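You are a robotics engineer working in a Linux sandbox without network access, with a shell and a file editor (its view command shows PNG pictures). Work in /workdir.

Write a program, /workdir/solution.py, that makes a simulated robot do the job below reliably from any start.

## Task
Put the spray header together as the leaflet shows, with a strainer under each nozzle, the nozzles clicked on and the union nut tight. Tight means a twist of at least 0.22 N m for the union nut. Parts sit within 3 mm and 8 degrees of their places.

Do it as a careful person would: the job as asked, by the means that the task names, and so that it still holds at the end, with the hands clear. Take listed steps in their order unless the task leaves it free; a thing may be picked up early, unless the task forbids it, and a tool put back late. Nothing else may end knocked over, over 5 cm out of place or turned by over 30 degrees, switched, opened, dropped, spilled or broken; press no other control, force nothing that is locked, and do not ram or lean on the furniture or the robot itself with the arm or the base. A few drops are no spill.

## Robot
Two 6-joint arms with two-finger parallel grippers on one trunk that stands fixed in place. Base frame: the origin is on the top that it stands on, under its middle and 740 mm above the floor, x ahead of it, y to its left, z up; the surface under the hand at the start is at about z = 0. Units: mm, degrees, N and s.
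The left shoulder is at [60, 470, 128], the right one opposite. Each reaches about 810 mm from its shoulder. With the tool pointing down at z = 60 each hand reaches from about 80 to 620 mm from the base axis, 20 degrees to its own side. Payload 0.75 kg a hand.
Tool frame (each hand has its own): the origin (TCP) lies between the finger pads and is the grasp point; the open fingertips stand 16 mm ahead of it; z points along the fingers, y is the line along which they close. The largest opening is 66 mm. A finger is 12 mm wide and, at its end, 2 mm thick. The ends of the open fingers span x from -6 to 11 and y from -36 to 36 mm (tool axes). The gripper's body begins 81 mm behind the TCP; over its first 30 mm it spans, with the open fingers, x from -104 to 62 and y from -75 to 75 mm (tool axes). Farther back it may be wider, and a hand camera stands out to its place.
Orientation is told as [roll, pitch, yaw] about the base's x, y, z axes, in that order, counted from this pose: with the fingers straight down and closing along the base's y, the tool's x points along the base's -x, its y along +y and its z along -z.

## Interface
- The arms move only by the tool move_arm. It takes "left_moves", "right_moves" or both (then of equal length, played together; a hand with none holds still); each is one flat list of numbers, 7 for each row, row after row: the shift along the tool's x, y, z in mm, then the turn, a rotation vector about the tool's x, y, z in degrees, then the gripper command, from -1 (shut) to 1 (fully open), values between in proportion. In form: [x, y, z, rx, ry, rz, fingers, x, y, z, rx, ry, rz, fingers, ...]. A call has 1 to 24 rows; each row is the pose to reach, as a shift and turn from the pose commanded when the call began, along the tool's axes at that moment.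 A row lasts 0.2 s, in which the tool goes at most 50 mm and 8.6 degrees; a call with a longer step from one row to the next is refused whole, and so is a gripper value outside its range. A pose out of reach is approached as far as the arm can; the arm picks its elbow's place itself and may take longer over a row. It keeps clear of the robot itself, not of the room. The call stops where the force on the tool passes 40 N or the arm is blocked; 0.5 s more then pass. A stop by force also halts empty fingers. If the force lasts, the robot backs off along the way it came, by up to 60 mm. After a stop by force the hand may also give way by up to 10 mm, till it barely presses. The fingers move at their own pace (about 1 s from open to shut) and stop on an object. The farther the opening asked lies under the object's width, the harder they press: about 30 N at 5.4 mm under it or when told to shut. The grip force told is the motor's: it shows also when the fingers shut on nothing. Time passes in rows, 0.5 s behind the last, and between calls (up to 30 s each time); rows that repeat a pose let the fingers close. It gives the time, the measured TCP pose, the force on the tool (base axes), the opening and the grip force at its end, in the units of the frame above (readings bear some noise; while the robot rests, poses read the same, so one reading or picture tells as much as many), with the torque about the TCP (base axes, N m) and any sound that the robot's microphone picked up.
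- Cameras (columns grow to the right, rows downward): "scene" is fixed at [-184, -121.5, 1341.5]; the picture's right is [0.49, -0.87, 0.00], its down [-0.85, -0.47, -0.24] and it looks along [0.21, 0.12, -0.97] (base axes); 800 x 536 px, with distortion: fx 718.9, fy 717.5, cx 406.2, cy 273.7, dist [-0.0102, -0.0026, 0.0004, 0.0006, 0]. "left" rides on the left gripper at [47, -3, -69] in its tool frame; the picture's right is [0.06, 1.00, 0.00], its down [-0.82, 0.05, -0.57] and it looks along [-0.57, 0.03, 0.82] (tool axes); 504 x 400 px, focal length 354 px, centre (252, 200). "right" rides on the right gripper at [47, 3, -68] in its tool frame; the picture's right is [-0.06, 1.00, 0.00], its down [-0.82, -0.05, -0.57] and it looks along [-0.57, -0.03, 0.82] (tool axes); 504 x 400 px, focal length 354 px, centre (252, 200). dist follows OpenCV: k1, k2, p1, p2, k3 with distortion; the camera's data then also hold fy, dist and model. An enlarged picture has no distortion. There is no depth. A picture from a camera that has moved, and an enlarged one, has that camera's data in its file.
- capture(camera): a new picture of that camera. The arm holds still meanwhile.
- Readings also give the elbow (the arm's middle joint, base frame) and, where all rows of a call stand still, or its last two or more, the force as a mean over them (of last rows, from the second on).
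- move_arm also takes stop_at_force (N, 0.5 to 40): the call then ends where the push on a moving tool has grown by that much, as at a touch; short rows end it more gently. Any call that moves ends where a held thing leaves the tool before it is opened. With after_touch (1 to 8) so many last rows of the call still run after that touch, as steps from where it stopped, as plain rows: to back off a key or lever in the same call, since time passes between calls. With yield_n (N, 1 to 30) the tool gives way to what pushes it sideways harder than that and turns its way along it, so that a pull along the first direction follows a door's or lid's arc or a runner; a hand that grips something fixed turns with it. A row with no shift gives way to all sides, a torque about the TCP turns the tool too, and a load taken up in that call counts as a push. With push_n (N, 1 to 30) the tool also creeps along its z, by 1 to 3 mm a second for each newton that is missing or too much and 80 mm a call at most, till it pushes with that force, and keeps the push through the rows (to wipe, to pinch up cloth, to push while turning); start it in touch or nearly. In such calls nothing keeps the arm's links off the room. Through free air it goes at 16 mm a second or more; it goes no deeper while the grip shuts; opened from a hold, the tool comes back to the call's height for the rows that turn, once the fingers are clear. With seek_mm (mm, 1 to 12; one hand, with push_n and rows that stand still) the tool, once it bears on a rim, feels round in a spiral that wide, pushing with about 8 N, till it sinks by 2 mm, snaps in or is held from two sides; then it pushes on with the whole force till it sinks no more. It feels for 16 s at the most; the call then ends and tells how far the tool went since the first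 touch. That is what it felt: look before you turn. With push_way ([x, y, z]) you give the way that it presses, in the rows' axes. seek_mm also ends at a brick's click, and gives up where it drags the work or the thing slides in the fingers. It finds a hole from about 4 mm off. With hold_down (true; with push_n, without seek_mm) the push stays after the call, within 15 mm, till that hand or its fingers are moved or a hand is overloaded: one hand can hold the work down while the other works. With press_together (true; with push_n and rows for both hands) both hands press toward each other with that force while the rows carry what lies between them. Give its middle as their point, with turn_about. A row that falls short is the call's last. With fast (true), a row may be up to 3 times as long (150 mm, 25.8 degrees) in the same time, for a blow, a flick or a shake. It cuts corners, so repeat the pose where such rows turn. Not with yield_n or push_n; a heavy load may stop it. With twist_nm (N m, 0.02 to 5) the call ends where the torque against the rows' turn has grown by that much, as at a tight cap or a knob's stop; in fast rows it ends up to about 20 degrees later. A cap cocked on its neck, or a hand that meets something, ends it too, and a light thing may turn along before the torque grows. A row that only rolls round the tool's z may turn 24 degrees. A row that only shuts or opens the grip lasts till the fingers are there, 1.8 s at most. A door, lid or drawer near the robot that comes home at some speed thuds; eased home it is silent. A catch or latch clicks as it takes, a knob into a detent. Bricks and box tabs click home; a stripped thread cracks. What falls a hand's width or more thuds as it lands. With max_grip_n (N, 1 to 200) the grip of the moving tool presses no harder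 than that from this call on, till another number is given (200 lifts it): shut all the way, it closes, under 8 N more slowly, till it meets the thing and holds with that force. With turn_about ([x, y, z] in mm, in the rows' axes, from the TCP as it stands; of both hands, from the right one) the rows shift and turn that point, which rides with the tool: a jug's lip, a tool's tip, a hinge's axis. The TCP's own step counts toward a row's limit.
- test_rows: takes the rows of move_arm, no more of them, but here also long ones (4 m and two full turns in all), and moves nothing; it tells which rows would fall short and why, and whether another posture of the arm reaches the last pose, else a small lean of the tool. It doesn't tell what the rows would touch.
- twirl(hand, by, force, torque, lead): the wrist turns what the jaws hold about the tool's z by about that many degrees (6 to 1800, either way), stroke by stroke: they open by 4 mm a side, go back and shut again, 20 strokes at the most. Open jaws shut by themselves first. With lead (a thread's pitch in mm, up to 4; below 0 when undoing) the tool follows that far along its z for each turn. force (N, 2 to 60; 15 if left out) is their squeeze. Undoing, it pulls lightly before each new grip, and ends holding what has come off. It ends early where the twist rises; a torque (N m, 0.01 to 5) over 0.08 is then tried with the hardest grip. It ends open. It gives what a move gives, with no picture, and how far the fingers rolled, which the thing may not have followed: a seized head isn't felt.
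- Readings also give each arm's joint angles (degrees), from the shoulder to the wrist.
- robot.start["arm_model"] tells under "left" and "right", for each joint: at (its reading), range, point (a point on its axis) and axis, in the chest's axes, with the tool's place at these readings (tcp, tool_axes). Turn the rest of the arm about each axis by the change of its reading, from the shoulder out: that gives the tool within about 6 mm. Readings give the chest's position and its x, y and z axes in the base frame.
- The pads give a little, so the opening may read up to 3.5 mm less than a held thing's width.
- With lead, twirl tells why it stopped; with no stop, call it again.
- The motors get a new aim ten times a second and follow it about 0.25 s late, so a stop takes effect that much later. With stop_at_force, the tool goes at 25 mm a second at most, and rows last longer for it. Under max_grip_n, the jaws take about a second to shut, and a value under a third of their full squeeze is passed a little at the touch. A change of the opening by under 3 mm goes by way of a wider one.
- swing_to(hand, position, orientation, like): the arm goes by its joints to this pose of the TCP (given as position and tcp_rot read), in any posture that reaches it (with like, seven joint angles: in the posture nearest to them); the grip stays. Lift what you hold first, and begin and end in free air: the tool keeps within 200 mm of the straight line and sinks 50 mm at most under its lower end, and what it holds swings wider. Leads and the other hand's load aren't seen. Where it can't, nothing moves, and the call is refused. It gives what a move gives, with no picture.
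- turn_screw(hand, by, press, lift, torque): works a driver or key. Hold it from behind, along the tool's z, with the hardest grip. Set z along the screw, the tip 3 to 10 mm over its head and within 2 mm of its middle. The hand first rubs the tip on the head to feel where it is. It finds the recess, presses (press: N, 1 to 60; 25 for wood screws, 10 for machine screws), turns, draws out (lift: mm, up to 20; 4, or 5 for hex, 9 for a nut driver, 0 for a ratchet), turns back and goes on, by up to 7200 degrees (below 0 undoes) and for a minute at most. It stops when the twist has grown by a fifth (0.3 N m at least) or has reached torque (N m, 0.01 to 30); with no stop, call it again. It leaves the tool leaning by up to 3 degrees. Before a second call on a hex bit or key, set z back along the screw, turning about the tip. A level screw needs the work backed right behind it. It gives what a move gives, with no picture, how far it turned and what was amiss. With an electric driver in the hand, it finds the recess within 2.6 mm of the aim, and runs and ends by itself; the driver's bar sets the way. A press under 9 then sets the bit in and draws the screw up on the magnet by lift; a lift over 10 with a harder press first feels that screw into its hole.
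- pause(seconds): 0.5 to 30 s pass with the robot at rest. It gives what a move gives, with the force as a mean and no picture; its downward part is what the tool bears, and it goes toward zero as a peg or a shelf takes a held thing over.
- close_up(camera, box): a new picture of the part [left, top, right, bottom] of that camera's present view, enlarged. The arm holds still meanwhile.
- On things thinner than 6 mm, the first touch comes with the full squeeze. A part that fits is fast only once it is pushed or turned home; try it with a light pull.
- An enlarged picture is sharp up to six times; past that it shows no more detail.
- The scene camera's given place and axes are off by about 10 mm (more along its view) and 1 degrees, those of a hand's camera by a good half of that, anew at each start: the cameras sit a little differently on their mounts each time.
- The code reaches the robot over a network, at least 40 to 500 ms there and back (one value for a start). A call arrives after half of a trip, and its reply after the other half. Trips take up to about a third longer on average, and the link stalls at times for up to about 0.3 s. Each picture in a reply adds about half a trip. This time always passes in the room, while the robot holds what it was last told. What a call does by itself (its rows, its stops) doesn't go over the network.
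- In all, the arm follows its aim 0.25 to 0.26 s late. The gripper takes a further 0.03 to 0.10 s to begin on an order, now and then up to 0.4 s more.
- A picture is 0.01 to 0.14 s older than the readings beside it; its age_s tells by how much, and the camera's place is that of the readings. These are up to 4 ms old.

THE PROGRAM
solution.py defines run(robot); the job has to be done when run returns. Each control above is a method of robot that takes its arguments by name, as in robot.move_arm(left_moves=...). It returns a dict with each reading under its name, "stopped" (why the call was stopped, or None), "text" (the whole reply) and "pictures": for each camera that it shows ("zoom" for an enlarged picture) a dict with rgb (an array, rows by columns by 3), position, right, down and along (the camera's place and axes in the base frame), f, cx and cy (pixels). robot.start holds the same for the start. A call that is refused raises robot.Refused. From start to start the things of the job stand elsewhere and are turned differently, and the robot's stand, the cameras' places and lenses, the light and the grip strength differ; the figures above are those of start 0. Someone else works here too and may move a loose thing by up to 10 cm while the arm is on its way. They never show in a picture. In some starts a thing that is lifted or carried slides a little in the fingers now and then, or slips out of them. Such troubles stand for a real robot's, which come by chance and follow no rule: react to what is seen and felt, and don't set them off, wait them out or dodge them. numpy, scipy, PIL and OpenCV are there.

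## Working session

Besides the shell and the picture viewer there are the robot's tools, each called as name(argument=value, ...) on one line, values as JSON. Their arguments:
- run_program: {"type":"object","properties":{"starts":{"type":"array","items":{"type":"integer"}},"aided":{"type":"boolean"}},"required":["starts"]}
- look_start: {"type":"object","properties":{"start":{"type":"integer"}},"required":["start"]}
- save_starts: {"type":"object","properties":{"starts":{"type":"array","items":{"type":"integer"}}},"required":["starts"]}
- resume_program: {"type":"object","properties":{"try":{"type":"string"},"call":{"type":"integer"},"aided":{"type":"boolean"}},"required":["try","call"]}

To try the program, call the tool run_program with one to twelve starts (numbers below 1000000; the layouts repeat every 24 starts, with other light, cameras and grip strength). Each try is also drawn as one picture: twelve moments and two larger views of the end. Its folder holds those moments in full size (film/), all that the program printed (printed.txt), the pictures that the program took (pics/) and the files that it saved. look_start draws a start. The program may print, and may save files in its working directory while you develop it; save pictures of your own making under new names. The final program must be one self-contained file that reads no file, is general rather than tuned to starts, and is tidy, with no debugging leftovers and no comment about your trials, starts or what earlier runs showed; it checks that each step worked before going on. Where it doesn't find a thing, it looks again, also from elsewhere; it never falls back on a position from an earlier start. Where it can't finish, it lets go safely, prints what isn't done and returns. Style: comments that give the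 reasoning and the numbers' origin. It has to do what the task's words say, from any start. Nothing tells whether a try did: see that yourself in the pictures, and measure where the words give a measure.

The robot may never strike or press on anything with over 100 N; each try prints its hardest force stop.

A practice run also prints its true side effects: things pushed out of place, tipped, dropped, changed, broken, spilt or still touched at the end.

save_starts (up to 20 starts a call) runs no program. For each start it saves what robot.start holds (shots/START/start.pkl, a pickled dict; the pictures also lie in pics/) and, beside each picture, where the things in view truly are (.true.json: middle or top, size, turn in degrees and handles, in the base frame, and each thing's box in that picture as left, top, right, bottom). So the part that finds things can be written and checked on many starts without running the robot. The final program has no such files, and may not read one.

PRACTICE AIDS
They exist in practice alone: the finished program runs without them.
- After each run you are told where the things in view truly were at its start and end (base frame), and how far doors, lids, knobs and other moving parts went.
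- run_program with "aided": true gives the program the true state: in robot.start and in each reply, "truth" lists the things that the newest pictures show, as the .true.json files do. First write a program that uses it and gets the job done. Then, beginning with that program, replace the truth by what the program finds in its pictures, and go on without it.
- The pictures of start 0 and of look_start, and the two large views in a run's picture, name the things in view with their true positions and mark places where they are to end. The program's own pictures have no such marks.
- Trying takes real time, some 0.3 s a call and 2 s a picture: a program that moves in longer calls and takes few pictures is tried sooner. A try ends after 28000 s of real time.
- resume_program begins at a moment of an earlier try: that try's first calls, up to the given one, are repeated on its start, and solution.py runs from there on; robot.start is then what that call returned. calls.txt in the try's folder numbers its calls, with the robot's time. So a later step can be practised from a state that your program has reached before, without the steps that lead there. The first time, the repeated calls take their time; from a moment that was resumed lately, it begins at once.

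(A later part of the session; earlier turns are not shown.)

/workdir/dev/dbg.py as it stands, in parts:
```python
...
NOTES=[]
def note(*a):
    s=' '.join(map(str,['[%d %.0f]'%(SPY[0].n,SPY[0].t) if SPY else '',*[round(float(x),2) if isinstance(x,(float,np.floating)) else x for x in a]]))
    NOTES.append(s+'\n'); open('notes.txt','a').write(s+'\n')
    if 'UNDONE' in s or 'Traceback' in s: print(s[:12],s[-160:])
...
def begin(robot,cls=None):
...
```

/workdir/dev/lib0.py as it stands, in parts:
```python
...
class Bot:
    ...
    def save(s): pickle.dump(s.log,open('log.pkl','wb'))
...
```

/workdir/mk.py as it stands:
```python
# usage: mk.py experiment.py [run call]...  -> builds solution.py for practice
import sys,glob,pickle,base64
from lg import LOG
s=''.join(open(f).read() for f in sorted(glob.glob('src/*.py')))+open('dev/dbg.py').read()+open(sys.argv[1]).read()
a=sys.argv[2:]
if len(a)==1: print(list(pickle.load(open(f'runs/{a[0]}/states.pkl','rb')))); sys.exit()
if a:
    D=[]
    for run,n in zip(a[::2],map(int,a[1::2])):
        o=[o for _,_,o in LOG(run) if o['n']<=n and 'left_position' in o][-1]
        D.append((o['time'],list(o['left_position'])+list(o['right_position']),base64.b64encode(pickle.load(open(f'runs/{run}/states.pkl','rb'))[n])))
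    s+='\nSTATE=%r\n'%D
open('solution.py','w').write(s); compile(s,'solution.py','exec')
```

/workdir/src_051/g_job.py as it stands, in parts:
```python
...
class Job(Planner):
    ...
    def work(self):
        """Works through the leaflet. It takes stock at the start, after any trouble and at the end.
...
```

```bash
cd /workdir; cat src/f_plan.py; cat src/e_world.py
```

```text
# Choosing arm, grip and pose

SLANTS = (0, -12, 12, -22, 22)      # a slight slant of the hand lengthens its reach

# The hand pitches about 40 degrees one way and 55 the other before it meets the table, which together is the quarter
# turn that stands a lying part up. With the other slants a fallen part is first laid where there is room for that.
SIDE_SLANTS = (40, -55, 90, -90, 70, -70, 110, -110, 125, -130)


def backed(pose, grip):
    """The pose from which the empty hand looks at a part that it grips at `pose`: 38 mm short of its top."""
    angles = [0, max(pose[4], min(SLANTS)), pose[5]]        # pitched further, the camera would see the table edge on
    return np.r_[pose[:3] - (grip.kind.shape.height - grip.kind.grip + 38) * axes(angles)[:, 2], angles]


def waiting(pose, grip, attempt=0):
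    """The pose from which the hand looks at a mouth: the held part is 35 mm over it, and aside so as not to hide it.

    A small part is looked over. Tail and nut fill too much of the picture, and are looked past, to the left
    or right; so are the others if the first attempt has failed.
    """
    kind = grip.kind
    large = kind in (TAIL, NUT)
    side = (-1) ** attempt * (40 if large else 28 if attempt else 0)
    ahead = kind.shape.radius + 0.75 * grip.slant - (15 if large else 7 if attempt else -1)
    aside = ahead * heading(pose[5]) + side * heading(pose[5] + 90)
    return lifted(pose, kind.meets - kind.seat + 35) + np.r_[aside, 0, 0, 0]


def footprint(grip):
    """The radius of the spot that the held part covers when it is put down."""
    return max(grip.kind.shape.radius, 0 if grip.stands else grip.kind.shape.height / 2)


class Planner(Bench):
    """Chooses the arm, the grip and the poses with which a part can be taken toward its place."""

    def stance(self, arm, grip, part, looking=backed):
        """The best pose for holding a part where it is, and its merit; None if there is none.

        Room counts up to 14 mm. Near full stretch the arm steps coarsely, which counts against a pose.
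        For a pinch the fingers may brush past what the part lies against.
        """
        middle, distance = arm.bearing(part.foot), span(part.foot, arm.shoulder)
        # Close to its base the hand fits only with its fingers closing across the line to the shoulder.
        yaws = middle + (np.arange(-165, 166, 15) if distance > 185 else np.arange(-15, 16, 5))
        yaws = grip.yaws(part) if part.tilt % 180 else yaws
        posts, hand, options = self.posts(part.foot), hand_points(grip.opening), []
        for yaw in yaws[abs(yaws - middle) < 167]:
            pose = grip.pose(part.foot, part.axis, yaw)
            look = looking(pose, grip)
            stretch = max(arm.stretch(look), arm.stretch(lifted(pose, look[2] - pose[2])))
            if abs(pose[4]) < 62 and stretch < 594:
                room = min(self.room(pose, hand, posts, 4 * isinstance(grip, Pinch)), self.room(look, hand, posts))
                # The forearm must pass the trunk, which stands at the origin.
                forearm = np.linspace(arm.shoulder, pose[:3] - 216 * axes(pose[3:])[:, 2], 20)
                if room > 3 and np.hypot(*forearm.T[:2]).min() > 75:
                    options.append((min(room, 14) - abs(yaw - middle) / 60 - max(stretch - 565, 0) / 6, pose, look))
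        for merit, pose, look in sorted(options, key=FIRST, reverse=True):
            way = [climb(arm, look)[1], look, *(lifted(pose, height) for height in (50, 35, 20, 10, 0))]
            if (arm.reaches(pose) and arm.reaches(look) and arm.reaches(way[0], 600)
                    and min(self.room(step, hand, posts) for step in climb(arm, look)) > 3
                    and (distance > 235 and abs(pose[4]) < 30 or arm.clears(way))):
                return pose, merit
        return None

    def stance_at(self, arm, grip, k, attempt=0):
        """The same for a part at home on mouth k."""
        home = Part(grip.kind, at(mouths(self.header)[k], grip.kind.seat))
        return self.stance(arm, grip, home, looking=lambda pose, grip: waiting(pose, grip, attempt))

    def peek(self, arm, spot, yaw):
        """A pose from which a spot is seen past the side of the held part; None if neither side has room."""
        looks = [climb(arm, aim(arm, spot + side * heading(yaw + 90), 230, [0, 0, yaw], 14))[1] for side in (90, -90)]
        posts, hand = self.posts(), hand_points(66)
        return min((look for look in looks if self.room(look, hand, posts) > 20 and span(look, arm.shoulder) > 200
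                    and arm.reaches(look, 600)), key=arm.stretch, default=None)

    def takes(self, part, standing_only=False):
        """The ways of taking a part (merit, arm, grip, pose), the best first.

        A grip that leads to another counts for less, and so does the sort of grip that has failed here.
        """
        grips = [Grip(part.kind, slant) for slant in (SIDE_SLANTS if part.tilt else SLANTS)]
        pinches = [Pinch(part.kind, pitch, skew) for pitch in (0, -20, 20, -38, 33) for skew in range(0, 360, 18)]
        failures, takes = self.failures(part), []
        for choice in (grips, pinches):
            for arm, grip in product(self.arms, choice):
                if (grip.stands or not standing_only) and (stance := self.stance(arm, grip, part)):
                    failed = sum(45 * (type(other) is type(grip) and other.stands == grip.stands)
                                 + 15 * np.allclose(other.axis(), grip.axis()) for other in failures)
                    cost = abs(stance[0][4]) / 6 + 30 * (not grip.stands) + failed
                    takes.append((stance[1] - cost, arm, grip, stance[0]))
            if standing_only or part.tilt < 80 or (takes and not failures):
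                break
        return sorted(takes, key=FIRST, reverse=True)

    def direct(self, part, k):
        """The best way of taking a part with which it can go straight onto mouth k; None if there is none."""
        ways = [] if part.tilt else [(take, self.stance_at(*take[1:3], k)) for take in self.takes(part)]
        return max(((take[0] + stance[1], *take[1:]) for take, stance in ways if stance), key=FIRST, default=None)

    def spots(self, arm, grip, k=None):
        """Free spots (as a part there, and the hand's pose) from which the held part can go on toward mouth k.

        It is stood up if the grip allows that, else laid so that the next grip will.
        """
        kind, places = grip.kind, grid(300, 20) + [220, 0, 0]
        free = self.free(places, self.posts()) - footprint(grip)
        goal = arm.pose() if k is None else mouths(self.header)[k]
        for i in np.argsort(np.linalg.norm(places[:, :2] - goal[:2], axis=1) - 4 * np.minimum(free, 40)):
            p = places[i]
            reach = [span(p, each.shoulder) for each in (arm, *self.arms)]
            cramped = min(reach) <= 235 or not grip.stands and span(p, (0, 0)) < 130       # by a base or the trunk
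            if free[i] < 18 or p[0] < 60 or reach[0] > 650 or cramped or any(span(p, q) < 30 for q, _ in self.failed):
                continue
            lies = [Part(kind, p)] if grip.stands else [resting(kind, p, kind.tilts[0], a) for a in range(0, 360, 45)]
            for part in lies:
                stance = self.stance(arm, grip, part)
                if stance and (k is None or (self.takes(part, True) if part.tilt else self.direct(part, k))):
                    yield part, stance[0]
                    break

    def route(self, part, k):
        """The next way of taking a part toward mouth k, and whether it gets there in one go; None if there is none."""
        take = self.direct(part, k)
        if take:
            return take[1:], True
        return next(((take[1:], False) for take in self.takes(part) if next(self.spots(*take[1:3], k), None)), None)


# The table

# Points on the camera, on the gripper's body and on the wrist, from TIP in tool axes.
BODY = np.array([(x, y, -78) for x in (30, 50) for y in (-20, 0, 20)] + [*ring(45, -170, 8), *ring(45, -220, 8)]
                + [(x, y, -h) for h in (97, 127) for x in np.linspace(-107, 59, 9) for y in np.linspace(-75, 75, 8)])

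# Where parts may be, and what the hands aim at to look there (x, y, yaw; mirrored for the right hand).
TABLE = np.array([(x, y, 15) for x in range(-20, 411, 25) for y in range(-525, 526, 25)], float)
OUTLOOKS = [(x, y, yaw) for x in (80, 150, 220, 290) for y in range(0, 421, 70) for yaw in (0, -90)]


def hand_points(opening):
    """BODY, and points on the fingers, which widen toward the hand."""
    return np.vstack([BODY, [(x, side * y, -h) for h in (0, 6, 13, 22, 32, 45, 60, 78) for side in (-1, 1)
                             for x in (-5 - 0.35 * h, 0, 5 + 0.3 * h)
                             for y in (opening / 2, min(opening / 2 + 1.5 + 0.58 * h, 75))]])


class Bench:
    """What is known of the table: the header and what is on it, the loose parts, and the room among them."""

    def __init__(self, arms, header):
        self.arms, self.header, self.parts = arms, header, []
        self.level = [0] * 9        # how many parts of its stack each mouth has
        self.fast = set()           # the mouths whose nozzle has clicked or whose nut is tight
        self.failed = []            # where a part could not be picked up or put down, and with what grip
        self.relayed = False        # whether the last of the parts is on its way to a mouth
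        self.back = 360.0           # the leaflet's foot is at least this far ahead

    def missing(self, kind):
        return [k for k, stack in enumerate(STACKS) if kind in stack[self.level[k]:]]

    def posts(self, but=None):
        """Everything on the table as upright cylinders (x, y, radius, top), but for what stands at one place."""
        bars = [(a, b, 0) for a in np.linspace(-130, 130, 27) for b in (-42, 42)]
        things = [(p, 16, 24) for p in bars @ turn([0, 0, self.header[2]]).T + at(self.header, 0)]
        things.append((self.header, 33, 28))
        for k, mouth in enumerate(mouths(self.header)):
            things.append((mouth, 16 if k == 8 else 10, mouth[2]))
            things += [(mouth, kind.width / 2, kind.seat + kind.shape.height) for kind in STACKS[k][:self.level[k]]]
        for part in self.parts:
            radius = part.kind.shape.radius
            if part.foot is not but:
                things += [(p, radius, p[2] + radius * heading(part.tilt)[1]) for p in part.spine()]
        things += [((0, 0), 50, 70), ((0, 0), 18, 2000)]        # the trunk
        things += [(arm.shoulder, *size) for arm in self.arms for size in ((105, 25), (55, 170))]
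        return np.array([(p[0], p[1], r, top) for p, r, top in things if but is None or span(p, but) > 3])

    def room(self, pose, hand, posts, slack=0):
        """The least distance in mm between the hand's points and anything else; the fingers' count `slack` more."""
        p = pose[:3] + hand @ axes(pose[3:]).T
        aside = np.hypot(p[:, None, 0] - posts[:, 0], p[:, None, 1] - posts[:, 1]) - posts[:, 2]
        leaflet = 0.9 * (self.back + 0.42 * p[:, 2] - p[:, 0])       # it leans back by 24 degrees
        gaps = np.minimum(np.maximum(aside, p[:, None, 2] - posts[:, 3]).min(1), leaflet)
        return min(gaps[:len(BODY)].min(), p[:len(BODY), 2].min(), gaps[len(BODY):].min() + slack)

    def free(self, places, posts):
        """How far each of these places on the table is from anything else."""
        aside = np.linalg.norm(places[..., None, :2] - posts[:, :2], axis=-1) - posts[:, 2]
        return np.minimum(aside.min(-1), self.back - places[..., 0])

    def on_header(self, p, or_between=False):
        """Whether a place lies on the header's bars or its cross piece; if asked, between the bars counts too."""
        a, b, _ = abs(flat(p - at(self.header, 0)) @ turn([0, 0, self.header[2]]))
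        return a < 143 and b < 60 and (b > 24 or a < 28 or or_between)

    def sweep(self, places, weights, count):
        """Views from high above, each from where the most is seen of the places that have been seen the least."""
        posts, hand, options = self.posts(), hand_points(66), []
        for arm in self.arms:
            for x, y, yaw in OUTLOOKS:
                pose = aim(arm, np.array([x, y * arm.side, 0]), 330, [0, 10, yaw * arm.side])
                if self.room(pose, hand, posts) > 30 and arm.reaches(pose):
                    R = axes(pose[3:])
                    rays = places - pose[:3] - R @ (arm.mount[0] - TIP)
                    u, v, w = (rays @ R @ arm.mount[1]).T
                    # In the picture with a margin, above or between the open fingers, and within 40 degrees of plumb.
                    shown = (abs(u) < 0.62 * w) & (abs(v) < 0.48 * w) & ((abs(u) < 0.24 * w) | (v < -0.27 * w))
                    options.append((arm, pose, shown & (np.hypot(*rays.T[:2]) < -0.85 * rays[:, 2])))
        pose = min((arm.pose() for arm in self.arms), key=lambda pose: abs(pose[1]))
        for _ in range(count):
            gains = [weights[shown].sum() * np.exp(-span(pose, other) / 700) for _, other, shown in options]
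            arm, pose, shown = options.pop(np.argmax(gains))
            yield overlook(self.arms, arm, pose)
            weights[shown] *= 0.05

    # Looking at the header

    def sight(self, view, k, half, level=None):
        """Where a view shows the top of mouth k's stack, and how surely it is what it should be."""
        mouth, level = mouths(self.header)[k], self.level[k] if level is None else level
        if level == 0:
            foot, match, share = view.locate(INLET if k == 8 else PORT, mouth, half)
            return foot, match * (share > 0.55)
        kind = STACKS[k][level - 1]
        heights = {NUT: (43, 40, 37), BLUE: (30, 24), RED: (30, 24)}.get(kind, (kind.seat,))       # loose to fast
        shape = NUT_ON_TAIL if kind is NUT else None
        return max((examine(view, kind, at(mouth, z), half, shape) for z in heights), key=SECOND)

    def align(self, view):
        """Fits the header's place to the ports that a view shows; says how well they showed."""
        hits = [self.sight(view, k, 6) for k in range(8)]
        good = [k for k, (_, sure) in enumerate(hits) if sure > 0.45]
        if len(good) < 4:
            return 0.0
        seen, drawn = np.array([hits[k][0][:2] for k in good]) @ [1, 1j], MOUTHS[good, :2] @ [1, 1j]
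        angle = np.angle(np.vdot(drawn - drawn.mean(), seen - seen.mean()))
        middle = (seen - drawn * np.exp(1j * angle)).mean()
        self.header = np.array([middle.real, middle.imag, np.degrees(angle)])
        return sum(sure for _, sure in hits)

    def inspect(self):
        """Finds the header anew, and sees what is on each mouth."""
        tops = {(STACKS[k][n - 1].seat + STACKS[k][n - 1].probe[1], STACKS[k][n - 1].rims) if n else EMPTY_PORT
                for k, n in enumerate(self.level[:8])}
        old = self.header[2]
        found, view = find_header(self.arms, tops)
        fits = []
        for yaw in (found[2], found[2] + 180):      # its two ends differ only by what is on them
            self.header = np.r_[found[:2], yaw]
            fits.append((self.align(view) + 0.2 * np.cos(np.radians(yaw - old)), self.header))
        self.header = max(fits, key=FIRST)[1]
        tops = mouths(self.header) + np.outer([12] * 8 + [25], UP)
        unseen = np.ones(9)
        for view in self.sweep(tops, unseen, 8):
            for k in np.nonzero(unseen)[0]:
                radius, half = (22, 25) if k == 8 else (16, 15)
                bounds = tops[k] + np.vstack([ring(radius, -half), ring(radius, half)])
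                steep = span(tops[k], view.eye) < view.eye[2] - tops[k, 2]
                if steep and view.shows(bounds).all() and self.review(view.zoom(bounds), k):
                    unseen[k] = 0
            if not unseen.any():
                break

    def review(self, view, k):
        """Corrects the count of the parts on mouth k by a view of it; says whether that view was clear."""
        now = self.level[k]
        sure = {n: self.sight(view, k, 5, n)[1] for n in range(len(STACKS[k]) + 1) if abs(n - now) < 2}
        note("inspect", k, now, {n: round(float(s), 2) for n, s in sure.items()})
        if sure.get(now + 1, 0) > 0.55:
            self.level[k] += 1
        elif sure[now] < 0.35 and sure.get(now - 1, 0) > 0.6:
            self.level[k] -= 1
            self.fast.discard(k)
        return sure[self.level[k]] > 0.5

    # Looking for the loose parts

    def wanted(self):
        """The kinds of which not all are accounted for; the larger first, as a smaller may seem to lie in them."""
        kinds = sorted(KINDS, key=lambda kind: -kind.shape.radius)
        return [kind for kind in kinds if sum(part.kind is kind for part in self.parts) < len(self.missing(kind))]

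    def failures(self, part):
        """The grips that have failed on a part where it is."""
        return [grip for middle, grip in self.failed
                if grip.kind is part.kind and np.linalg.norm(middle - part.middle()) < 12]

    def fitted(self):
        return [Part(kind, at(mouth, kind.seat))
                for mouth, stack, level in zip(mouths(self.header), STACKS, self.level) for kind in stack[:level]]

    def new(self, part):
        """Whether a part is clear of the leaflet and of the known parts, and has not proved a phantom."""
        p, radius = part.middle(), part.kind.shape.radius
        known = self.parts + [other for other in self.fitted() if other.kind is part.kind]
        return (p[0] < 425 and part.kind in self.wanted() and len(self.failures(part)) < 4
                and all(span(p, other.middle()) > radius + other.kind.shape.radius - 4 for other in known))

    def hide_known(self, view):
        """Masks out the parts that are accounted for. Once the strainers are all in, a stray nozzle may cover one."""
        for part in self.parts + self.fitted():
            if view.shows(part.bounds()).any() and (part.kind is not STRAINER or self.missing(STRAINER)):
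                view.hide(part.kind.shape, part.foot, part.axis)

    def confirm(self, view, guesses):
        """Keeps the best guess at a part, if an enlarged picture bears it out and it has something to rest on."""
        close = view.zoom(guesses[0].bounds())
        part, sure = max((refind(close, guess, 3) for guess in guesses), key=SECOND)
        note("found", part.kind.name, part.middle(), part.tilt, part.angle, sure, [t[:3] for t in true(near=part.middle()) if span(t[1], part.middle()) < 30])
        if sure > 0.62 and self.new(part) and self.on_header(part.middle()) == (part.floor() > 20):
            self.parts.append(part)

    def survey(self):
        """Looks over the table till all loose parts are found.

        Those that have fallen over, or onto the header, are looked for in a second round, when all the others
        are known and cannot pass for them.
        """
        self.parts, self.relayed = [], False
        middle = (TABLE[:, 0] > 10) & (TABLE[:, 0] < 390) & (abs(TABLE[:, 1]) < 400)
        for strays in (False, True):
            for view in self.sweep(TABLE, np.where(middle, 1.0, 0.1), 28) if self.wanted() else []:
                if strays:
                    self.hide_known(view)
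                for kind in self.wanted():
                    for guesses in standing(view, kind) + (list(fallen(view, kind)) if strays else []):
                        if self.new(guesses[0]) and (strays or not self.on_header(guesses[0].foot)):
                            self.confirm(view, guesses)
                if not self.wanted():
                    break
        # A part that stands as it was set out is well clear of the leaflet; a fallen one may lie against it.
        for part in self.parts:
            self.back = max(self.back, part.middle()[0] + part.kind.shape.radius + (3 if part.tilt else 15))
```

```bash
cd /workdir; cat > dev/q60.py <<'E'
def run(robot):
    r,b=begin(robot,Job)
    class Done(Exception): pass
    old=b.next_step
    def nxt():
        if b.level[8]>=2: raise Done
        return old()
    b.next_step=nxt
    try:
        b.work()
    except Done: note('UNDONE stop')
    except Exception: note(traceback.format_exc())
    finally:
        r.save(); open('notes.txt','w').write(''.join(NOTES))
E
python3 mk.py dev/q60.py; cat src/d_find.py | head -120; grep -n "def travel" -A45 src/*.py | cut -d- -f2- | head -90
```

```text
# The parts

class Kind:
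    """A sort of part. Its profile was measured in enlarged pictures.

    probe: a ring (radius, height) on its top that shows its colour. rims: radii of the circles seen there.
    grip: the fingertips' height over its foot. sunk: how much of it a hole may hide.
    meets, seat: its foot's height over the table where it first meets its place, and where it is home.
    tilts: the leans of its axis at which it can come to rest after a fall (a nozzle also askew on a port).
    """

    def __init__(self, name, colour, shape, probe, rims, grip, meets, seat, sunk=0, tilts=()):
        self.name, self.colour, self.shape, self.probe, self.rims = name, colour, shape, probe, rims
        self.grip, self.meets, self.seat, self.tilts = grip, meets, seat, tilts
        self.upper = shape.above(sunk) if sunk else shape
        self.width = 2 * np.interp(grip + 1, *shape.outer.T[::-1])


NOZZLE = Shape([(14, 0), (14, 25.4), (12.4, 28.8), (6, 30.6), (5, 33)], [(10.7, 24), (2.75, 24.1)],
               [(14, 0), (10.7, 0), (14, 25.4), (12.4, 28.8), (5, 33), (2.75, 33)], soft=25.4)
NUT_ON_TAIL = Shape([(21, 0), (21, 17), (20.4, 20), (11.4, 20), (11.4, 42)],
                    rims=[(21, 0), (21, 17), (20.4, 20), (11.8, 20)], soft=17)

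RESTRICTOR = Kind("flow restrictor", "green", Shape([(8, 0), (8, 28)], [(3, 28)]),
                  probe=(5.5, 28), rims=(8, 3), grip=19, meets=40, seat=24, sunk=16, tilts=[90])
WASHER = Kind("washer", "dark", Shape([(15, 0), (15, 8)], [(9, 0), (9, 8)]),
              probe=(12, 8), rims=(15, 9), grip=2, meets=52, seat=40)
TAIL = Kind("hose tail", "brass", Shape([(15, 0), (15, 3), (11.4, 3), (11.4, 37), (9.7, 43)], [(7, 43)]),
            probe=(8.4, 43), rims=(9.7, 7), grip=22, meets=52, seat=48, tilts=[96])
NUT = Kind("union nut", "grey", Shape([(21, 0), (21, 17), (20.4, 20)], [(12.2, 15.5), (12.2, 20)], soft=17),
           probe=(16, 20), rims=(20.5, 12), grip=6, meets=91, seat=43)
STRAINER = Kind("strainer", "white", Shape([(5, 0), (6, 1), (6, 6), (6, 18), (6, 23), (5, 24)]),
                probe=(3, 24), rims=(5.7,), grip=15, meets=36, seat=24, sunk=12, tilts=[90])
BLUE, RED = (Kind(f"{colour} nozzle", colour, NOZZLE, probe=(9, 28), rims=(13.5,), grip=12, meets=48, seat=24,
                  tilts=[90, 151, 29, 17]) for colour in ("blue", "red"))

# The leaflet: the order of its steps, and what goes on each mouth (blue inside, red outside, then the inlet).
KINDS = [RESTRICTOR, WASHER, TAIL, NUT, STRAINER, BLUE, RED]
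STACKS = [[STRAINER, BLUE if abs(a) < 90 else RED] for a, _, _ in MOUTHS[:8]] + [KINDS[:4]]


class Part:
    """A loose part: where its foot is, and by how much and toward which heading its axis leans."""

    def __init__(self, kind, foot, tilt=0, angle=0):
        self.kind, self.foot, self.tilt, self.angle = kind, foot, tilt, angle
        self.axis = turn([0, 0, angle]) @ turn([0, tilt, 0]) @ UP

    def middle(self):
        return self.foot + self.axis * self.kind.shape.height / 2

    def flipped(self):
        return Part(self.kind, self.spine()[-1], 180 - self.tilt, self.angle + 180)

    def spine(self):
        return np.linspace(self.foot, self.foot + self.axis * self.kind.shape.height, 3)

    def floor(self):
        """The height of its lowest point."""
        radii, heights = self.kind.shape.outer.T
        return self.foot[2] + (heights * self.axis[2] - radii * heading(self.tilt)[1]).min()

    def in_tray(self):
        return self.kind is STRAINER and not self.tilt and 2 < self.foot[2] < 10

    def bounds(self):
        """Points round it, with some margin."""
        size = np.hypot(self.kind.shape.radius, self.kind.shape.height / 2) + 3
        return self.middle() + size * np.vstack([np.eye(3), -np.eye(3)])


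def tint(view, colour):
    """Mask of the pixels of a colour. The limits lie about halfway between the parts' colours and grey."""
    if not view.tints:
        g = np.log(view.rgb.astype(np.float32) + 10)
        red, blue, light = g[..., 0] - g[..., 1], g[..., 2] - g[..., 1], g.mean(2)
        light = light - np.percentile(light[view.free > 0][::20], 60)
        plain = (abs(red) < 0.2) & (abs(blue) < 0.25)
        view.tints = {"red": (red > 0.5) & (blue > -0.4), "blue": (blue > 0.3) & (red < -0.2),
                      "green": (red < -0.3) & (blue < -0.2), "brass": (red > 0.08) & (red < 0.45) & (blue < -0.28),
                      "plain": plain, "white": plain & (light > -0.15), "grey": plain & (light < -0.1),
                      "dark": plain & (light < -0.45)}
    return view.tints[colour] * view.free


def share_of(view, colour, points):
    """The share of the visible points that show a colour."""
    points = points[view.shows(points)]
    return float(sample(tint(view, colour), view.pixels(points)).mean()) if len(points) else 0.0


def ring(r, z=0.0, count=24):
    return np.array([r * heading(a) + z * UP for a in np.arange(count) * 360 / count])


def examine(view, kind, foot, half, shape=None):
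    """The best place for an upright part near foot, and how sure it is that one stands there (0 to 1)."""
    foot, match, share = view.locate(shape or kind.upper, foot, half)
    return foot, (share > 0.45) * match * min(1.0, share_of(view, kind.colour, foot + ring(*kind.probe)) / 0.75)


def standing(view, kind):
    """What looks like upright parts of a kind in a view. Strainers in their tray stand 4 mm up."""
    z, top = 4.0 * (kind is STRAINER), kind.probe[1]
    places, _ = candidates(view, z + top, kind.rims, tint(view, kind.colour), kind.probe[0])
    found = []
    for p in places:
        raised = z and share_of(view, "plain", at(p, 0) + ring(14, 13)) < 0.5
        foot = view.ground(view.pixels(at(p, z + top)), z * raised + top) - top * UP
        found.append(examine(view, kind, foot, 3))
    return [[Part(kind, foot)] for foot, sure in found if sure > 0.5]


FLOORS = (0, 14, 24)        # what a fallen part may lie on: the table, the tray, the header's bars


def resting(kind, spot, tilt, angle):
    """A part that rests on a level surface, with its middle over a spot of it."""
src/c_cal.py:41:def travel(arm, goal, **options):
42-    """Takes the hand up, across the open middle of the table and down to a pose."""
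43-    here = arm.pose()
44-    way = []
45-    if span(here, goal) > 30 or abs(here - goal)[3:].max() > 20:
46-        z = max(here[2], goal[2])
47-        way = [*climb(arm, here), in_the_open(arm, here, z), in_the_open(arm, goal, z), *climb(arm, goal)[::-1]]
48-    arm.move(*way, goal, **options)
49-    if arm.miss(goal) > 15:     # at full stretch it may sag that much
50-        arm.move(goal)
51-    if arm.miss(goal) > 20:
52-        raise Trouble(f"the {arm.hand} hand did not get to {np.round(goal[:3])}")
53-
54-
55-def withdraw(arm):
56-    """Parks the arm high up on its own side."""
57-    rest = np.array([290, 400 * arm.side, 220, 0, 0, 0], float)
58-    if arm.miss(rest) > 20:
59-        travel(arm, rest)
60-
61-
62-def overlook(arms, arm, pose):
63-    """A view from a pose high over the table, between wide open fingers and with the other arm out of the way."""
64-    withdraw(arms[arm is arms[0]])
65-    travel(arm, pose, opening=66)
66-    return arm.look()
67-
68-
69-def find_header(arms, tops=(EMPTY_PORT,)):
70-    """The header's rough place, and the view that shows it."""
71-    for x, y, yaw in ((210, 40, 0), (210, -80, 0), (230, 130, -30), (230, -130, 30), (290, 40, 0), (170, -40, 60),
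72-                      (170, 40, -60), (290, -60, 0), (220, 200, -70), (220, -200, 70)):
73-        arm = arms[y < 0]
74-        view = overlook(arms, arm, aim(arm, np.array([x, y, 0]), 355, [0, 8, yaw]))
75-        spotted = spot_header(view, tops=tops)
76-        if spotted:
77-            return spotted[0], view
78-    raise Trouble("the header was not found")
79-
80-
81-# Calibration
82-
83-def measure_mouths(view, header, half):
84-    """The pixels of the mouths that show well, within `half` mm of where they are expected."""
85-    near = {k: mouth for k, mouth in enumerate(mouths(header))
86-            if view.shows(mouth) and span(mouth, view.eye) < 1.1 * (view.eye[2] - mouth[2])}
```

run_program(starts=[712790,778623], aided=true)

```text
start 712790: the program ran to its end; ended at 277 s after 201 calls; force stops 1, the hardest at 45 N; side effects: none; picture: runs/052_start712790/film.png
truly, at the start (base frame, mm): spray header middle [217.0, 68.0, 20.0], turned -82.0 degrees; jet strainer middle [151.0, 346.0, 16.0], turned 117.0 degrees; jet strainer middle [190.0, 366.0, 16.0], turned 117.0 degrees; jet strainer middle [230.0, 385.0, 16.0], turned 117.0 degrees; jet strainer middle [269.0, 405.0, 16.0], turned 117.0 degrees; jet strainer middle [171.0, 307.0, 16.0], turned 117.0 degrees; jet strainer middle [210.0, 326.0, 16.0], turned 117.0 degrees; jet strainer middle [249.0, 346.0, 16.0], turned 117.0 degrees; jet strainer middle [289.0, 366.0, 16.0], turned 117.0 degrees; flow restrictor middle [319.0, 201.0, 14.0], turned 110.0 degrees; sealing washer middle [347.0, 110.0, 4.0], turned 87.0 degrees; hose tail middle [351.0, 46.0, 22.0], turned 77.0 degrees; red nozzle middle [93.0, -80.0, 17.0], turned 75.0 degrees; blue nozzle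 middle [213.0, -172.0, 17.0], turned 81.0 degrees; blue nozzle middle [71.0, -218.0, 17.0], turned 98.0 degrees; red nozzle middle [150.0, -114.0, 17.0], turned 83.0 degrees
truly, at the end (base frame, mm): spray header middle [217.0, 68.0, 20.0], turned -82.0 degrees; jet strainer middle [151.0, 346.0, 16.0], turned 117.0 degrees; jet strainer middle [190.0, 366.0, 16.0], turned 117.0 degrees; jet strainer middle [171.0, 307.0, 16.0], turned 117.0 degrees; jet strainer middle [210.0, 326.0, 16.0], turned 117.0 degrees; flow restrictor middle [217.0, 69.0, 38.0], turned 135.0 degrees; sealing washer middle [217.0, 69.0, 44.0], turned 24.0 degrees; hose tail middle [351.0, 46.0, 22.0], turned 77.0 degrees; red nozzle middle [93.0, -80.0, 17.0], turned 75.0 degrees; blue nozzle middle [213.0, -172.0, 17.0], turned 81.0 degrees; blue nozzle middle [71.0, -218.0, 17.0], turned 98.0 degrees; red nozzle middle [150.0, -114.0, 17.0], turned 83.0 degrees; red nozzle middle [133.0, -205.0, 17.0], turned 59.0 degrees; blue nozzle middle [336.0, -212.0, 17.0], turned 61.0 degrees; blue nozzle middle [321.0, -120.0, 17.0], turned 96.0 degrees; red nozzle middle [271.0, -116.0, 17.0], turned 94.0 degrees
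Taking stock, as the left hand was stopped: stopped in row 1 (left hand): the force on the tool passed its limit at 45 N (the readings are from after the stop); the commanded pose is now the measured one.
[201 277] UN [201 277] UNDONE stop

start 778623: the program ran to its end; ended at 285 s after 201 calls; force stops 1, the hardest at 41 N; side effects: none; picture: runs/052_start778623/film.png
truly, at the start (base frame, mm): spray header middle [195.0, 66.0, 20.0], turned -67.0 degrees; jet strainer middle [184.0, 387.0, 16.0], turned 71.0 degrees; jet strainer middle [225.0, 372.0, 16.0], turned 71.0 degrees; jet strainer middle [267.0, 358.0, 16.0], turned 71.0 degrees; jet strainer middle [308.0, 344.0, 16.0], turned 71.0 degrees; jet strainer middle [169.0, 345.0, 16.0], turned 71.0 degrees; jet strainer middle [211.0, 331.0, 16.0], turned 71.0 degrees; jet strainer middle [253.0, 317.0, 16.0], turned 71.0 degrees; jet strainer middle [294.0, 302.0, 16.0], turned 71.0 degrees; flow restrictor middle [352.0, 241.0, 14.0], turned 84.0 degrees; sealing washer middle [335.0, 118.0, 4.0], turned 82.0 degrees; hose tail middle [340.0, 46.0, 22.0], turned 72.0 degrees; red nozzle middle [129.0, -131.0, 17.0], turned 98.0 degrees; blue nozzle middle [340.0, -123.0, 17.0], turned 90.0 degrees; blue nozzle middle [193.0, -289.0, 17.0], turned 80.0 degrees; red nozzle middle [213.0, -164.0, 17.0], turned 114.0 degrees
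truly, at the end (base frame, mm): spray header middle [195.0, 66.0, 20.0], turned -67.0 degrees; jet strainer middle [308.0, 344.0, 16.0], turned 71.0 degrees; jet strainer middle [294.0, 302.0, 16.0], turned 71.0 degrees; flow restrictor middle [195.0, 66.0, 38.0], turned -173.0 degrees; sealing washer middle [195.0, 66.0, 44.0], turned -146.0 degrees; hose tail middle [340.0, 46.0, 22.0], turned 72.0 degrees; red nozzle middle [129.0, -131.0, 17.0], turned 98.0 degrees; blue nozzle middle [340.0, -123.0, 17.0], turned 90.0 degrees; blue nozzle middle [193.0, -289.0, 17.0], turned 80.0 degrees; red nozzle middle [213.0, -164.0, 17.0], turned 114.0 degrees; red nozzle middle [80.0, -185.0, 17.0], turned 82.0 degrees; blue nozzle middle [113.0, -237.0, 17.0], turned 77.0 degrees; blue nozzle middle [306.0, -209.0, 17.0], turned 73.0 degrees; red nozzle middle [286.0, -116.0, 17.0], turned 91.0 degrees; union nut middle [340.0, -25.0, 10.0], turned 90.0 degrees; spray header leaflet middle [499.0, -5.0, 133.0], turned -87.0 degrees
Taking stock, as the left hand was stopped: stopped in row 3 (left hand): the force on the tool passed its limit at 41 N (the readings are from after the stop); the commanded pose is now the measured one.
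[201 285] UN [201 285] UNDONE stop
```

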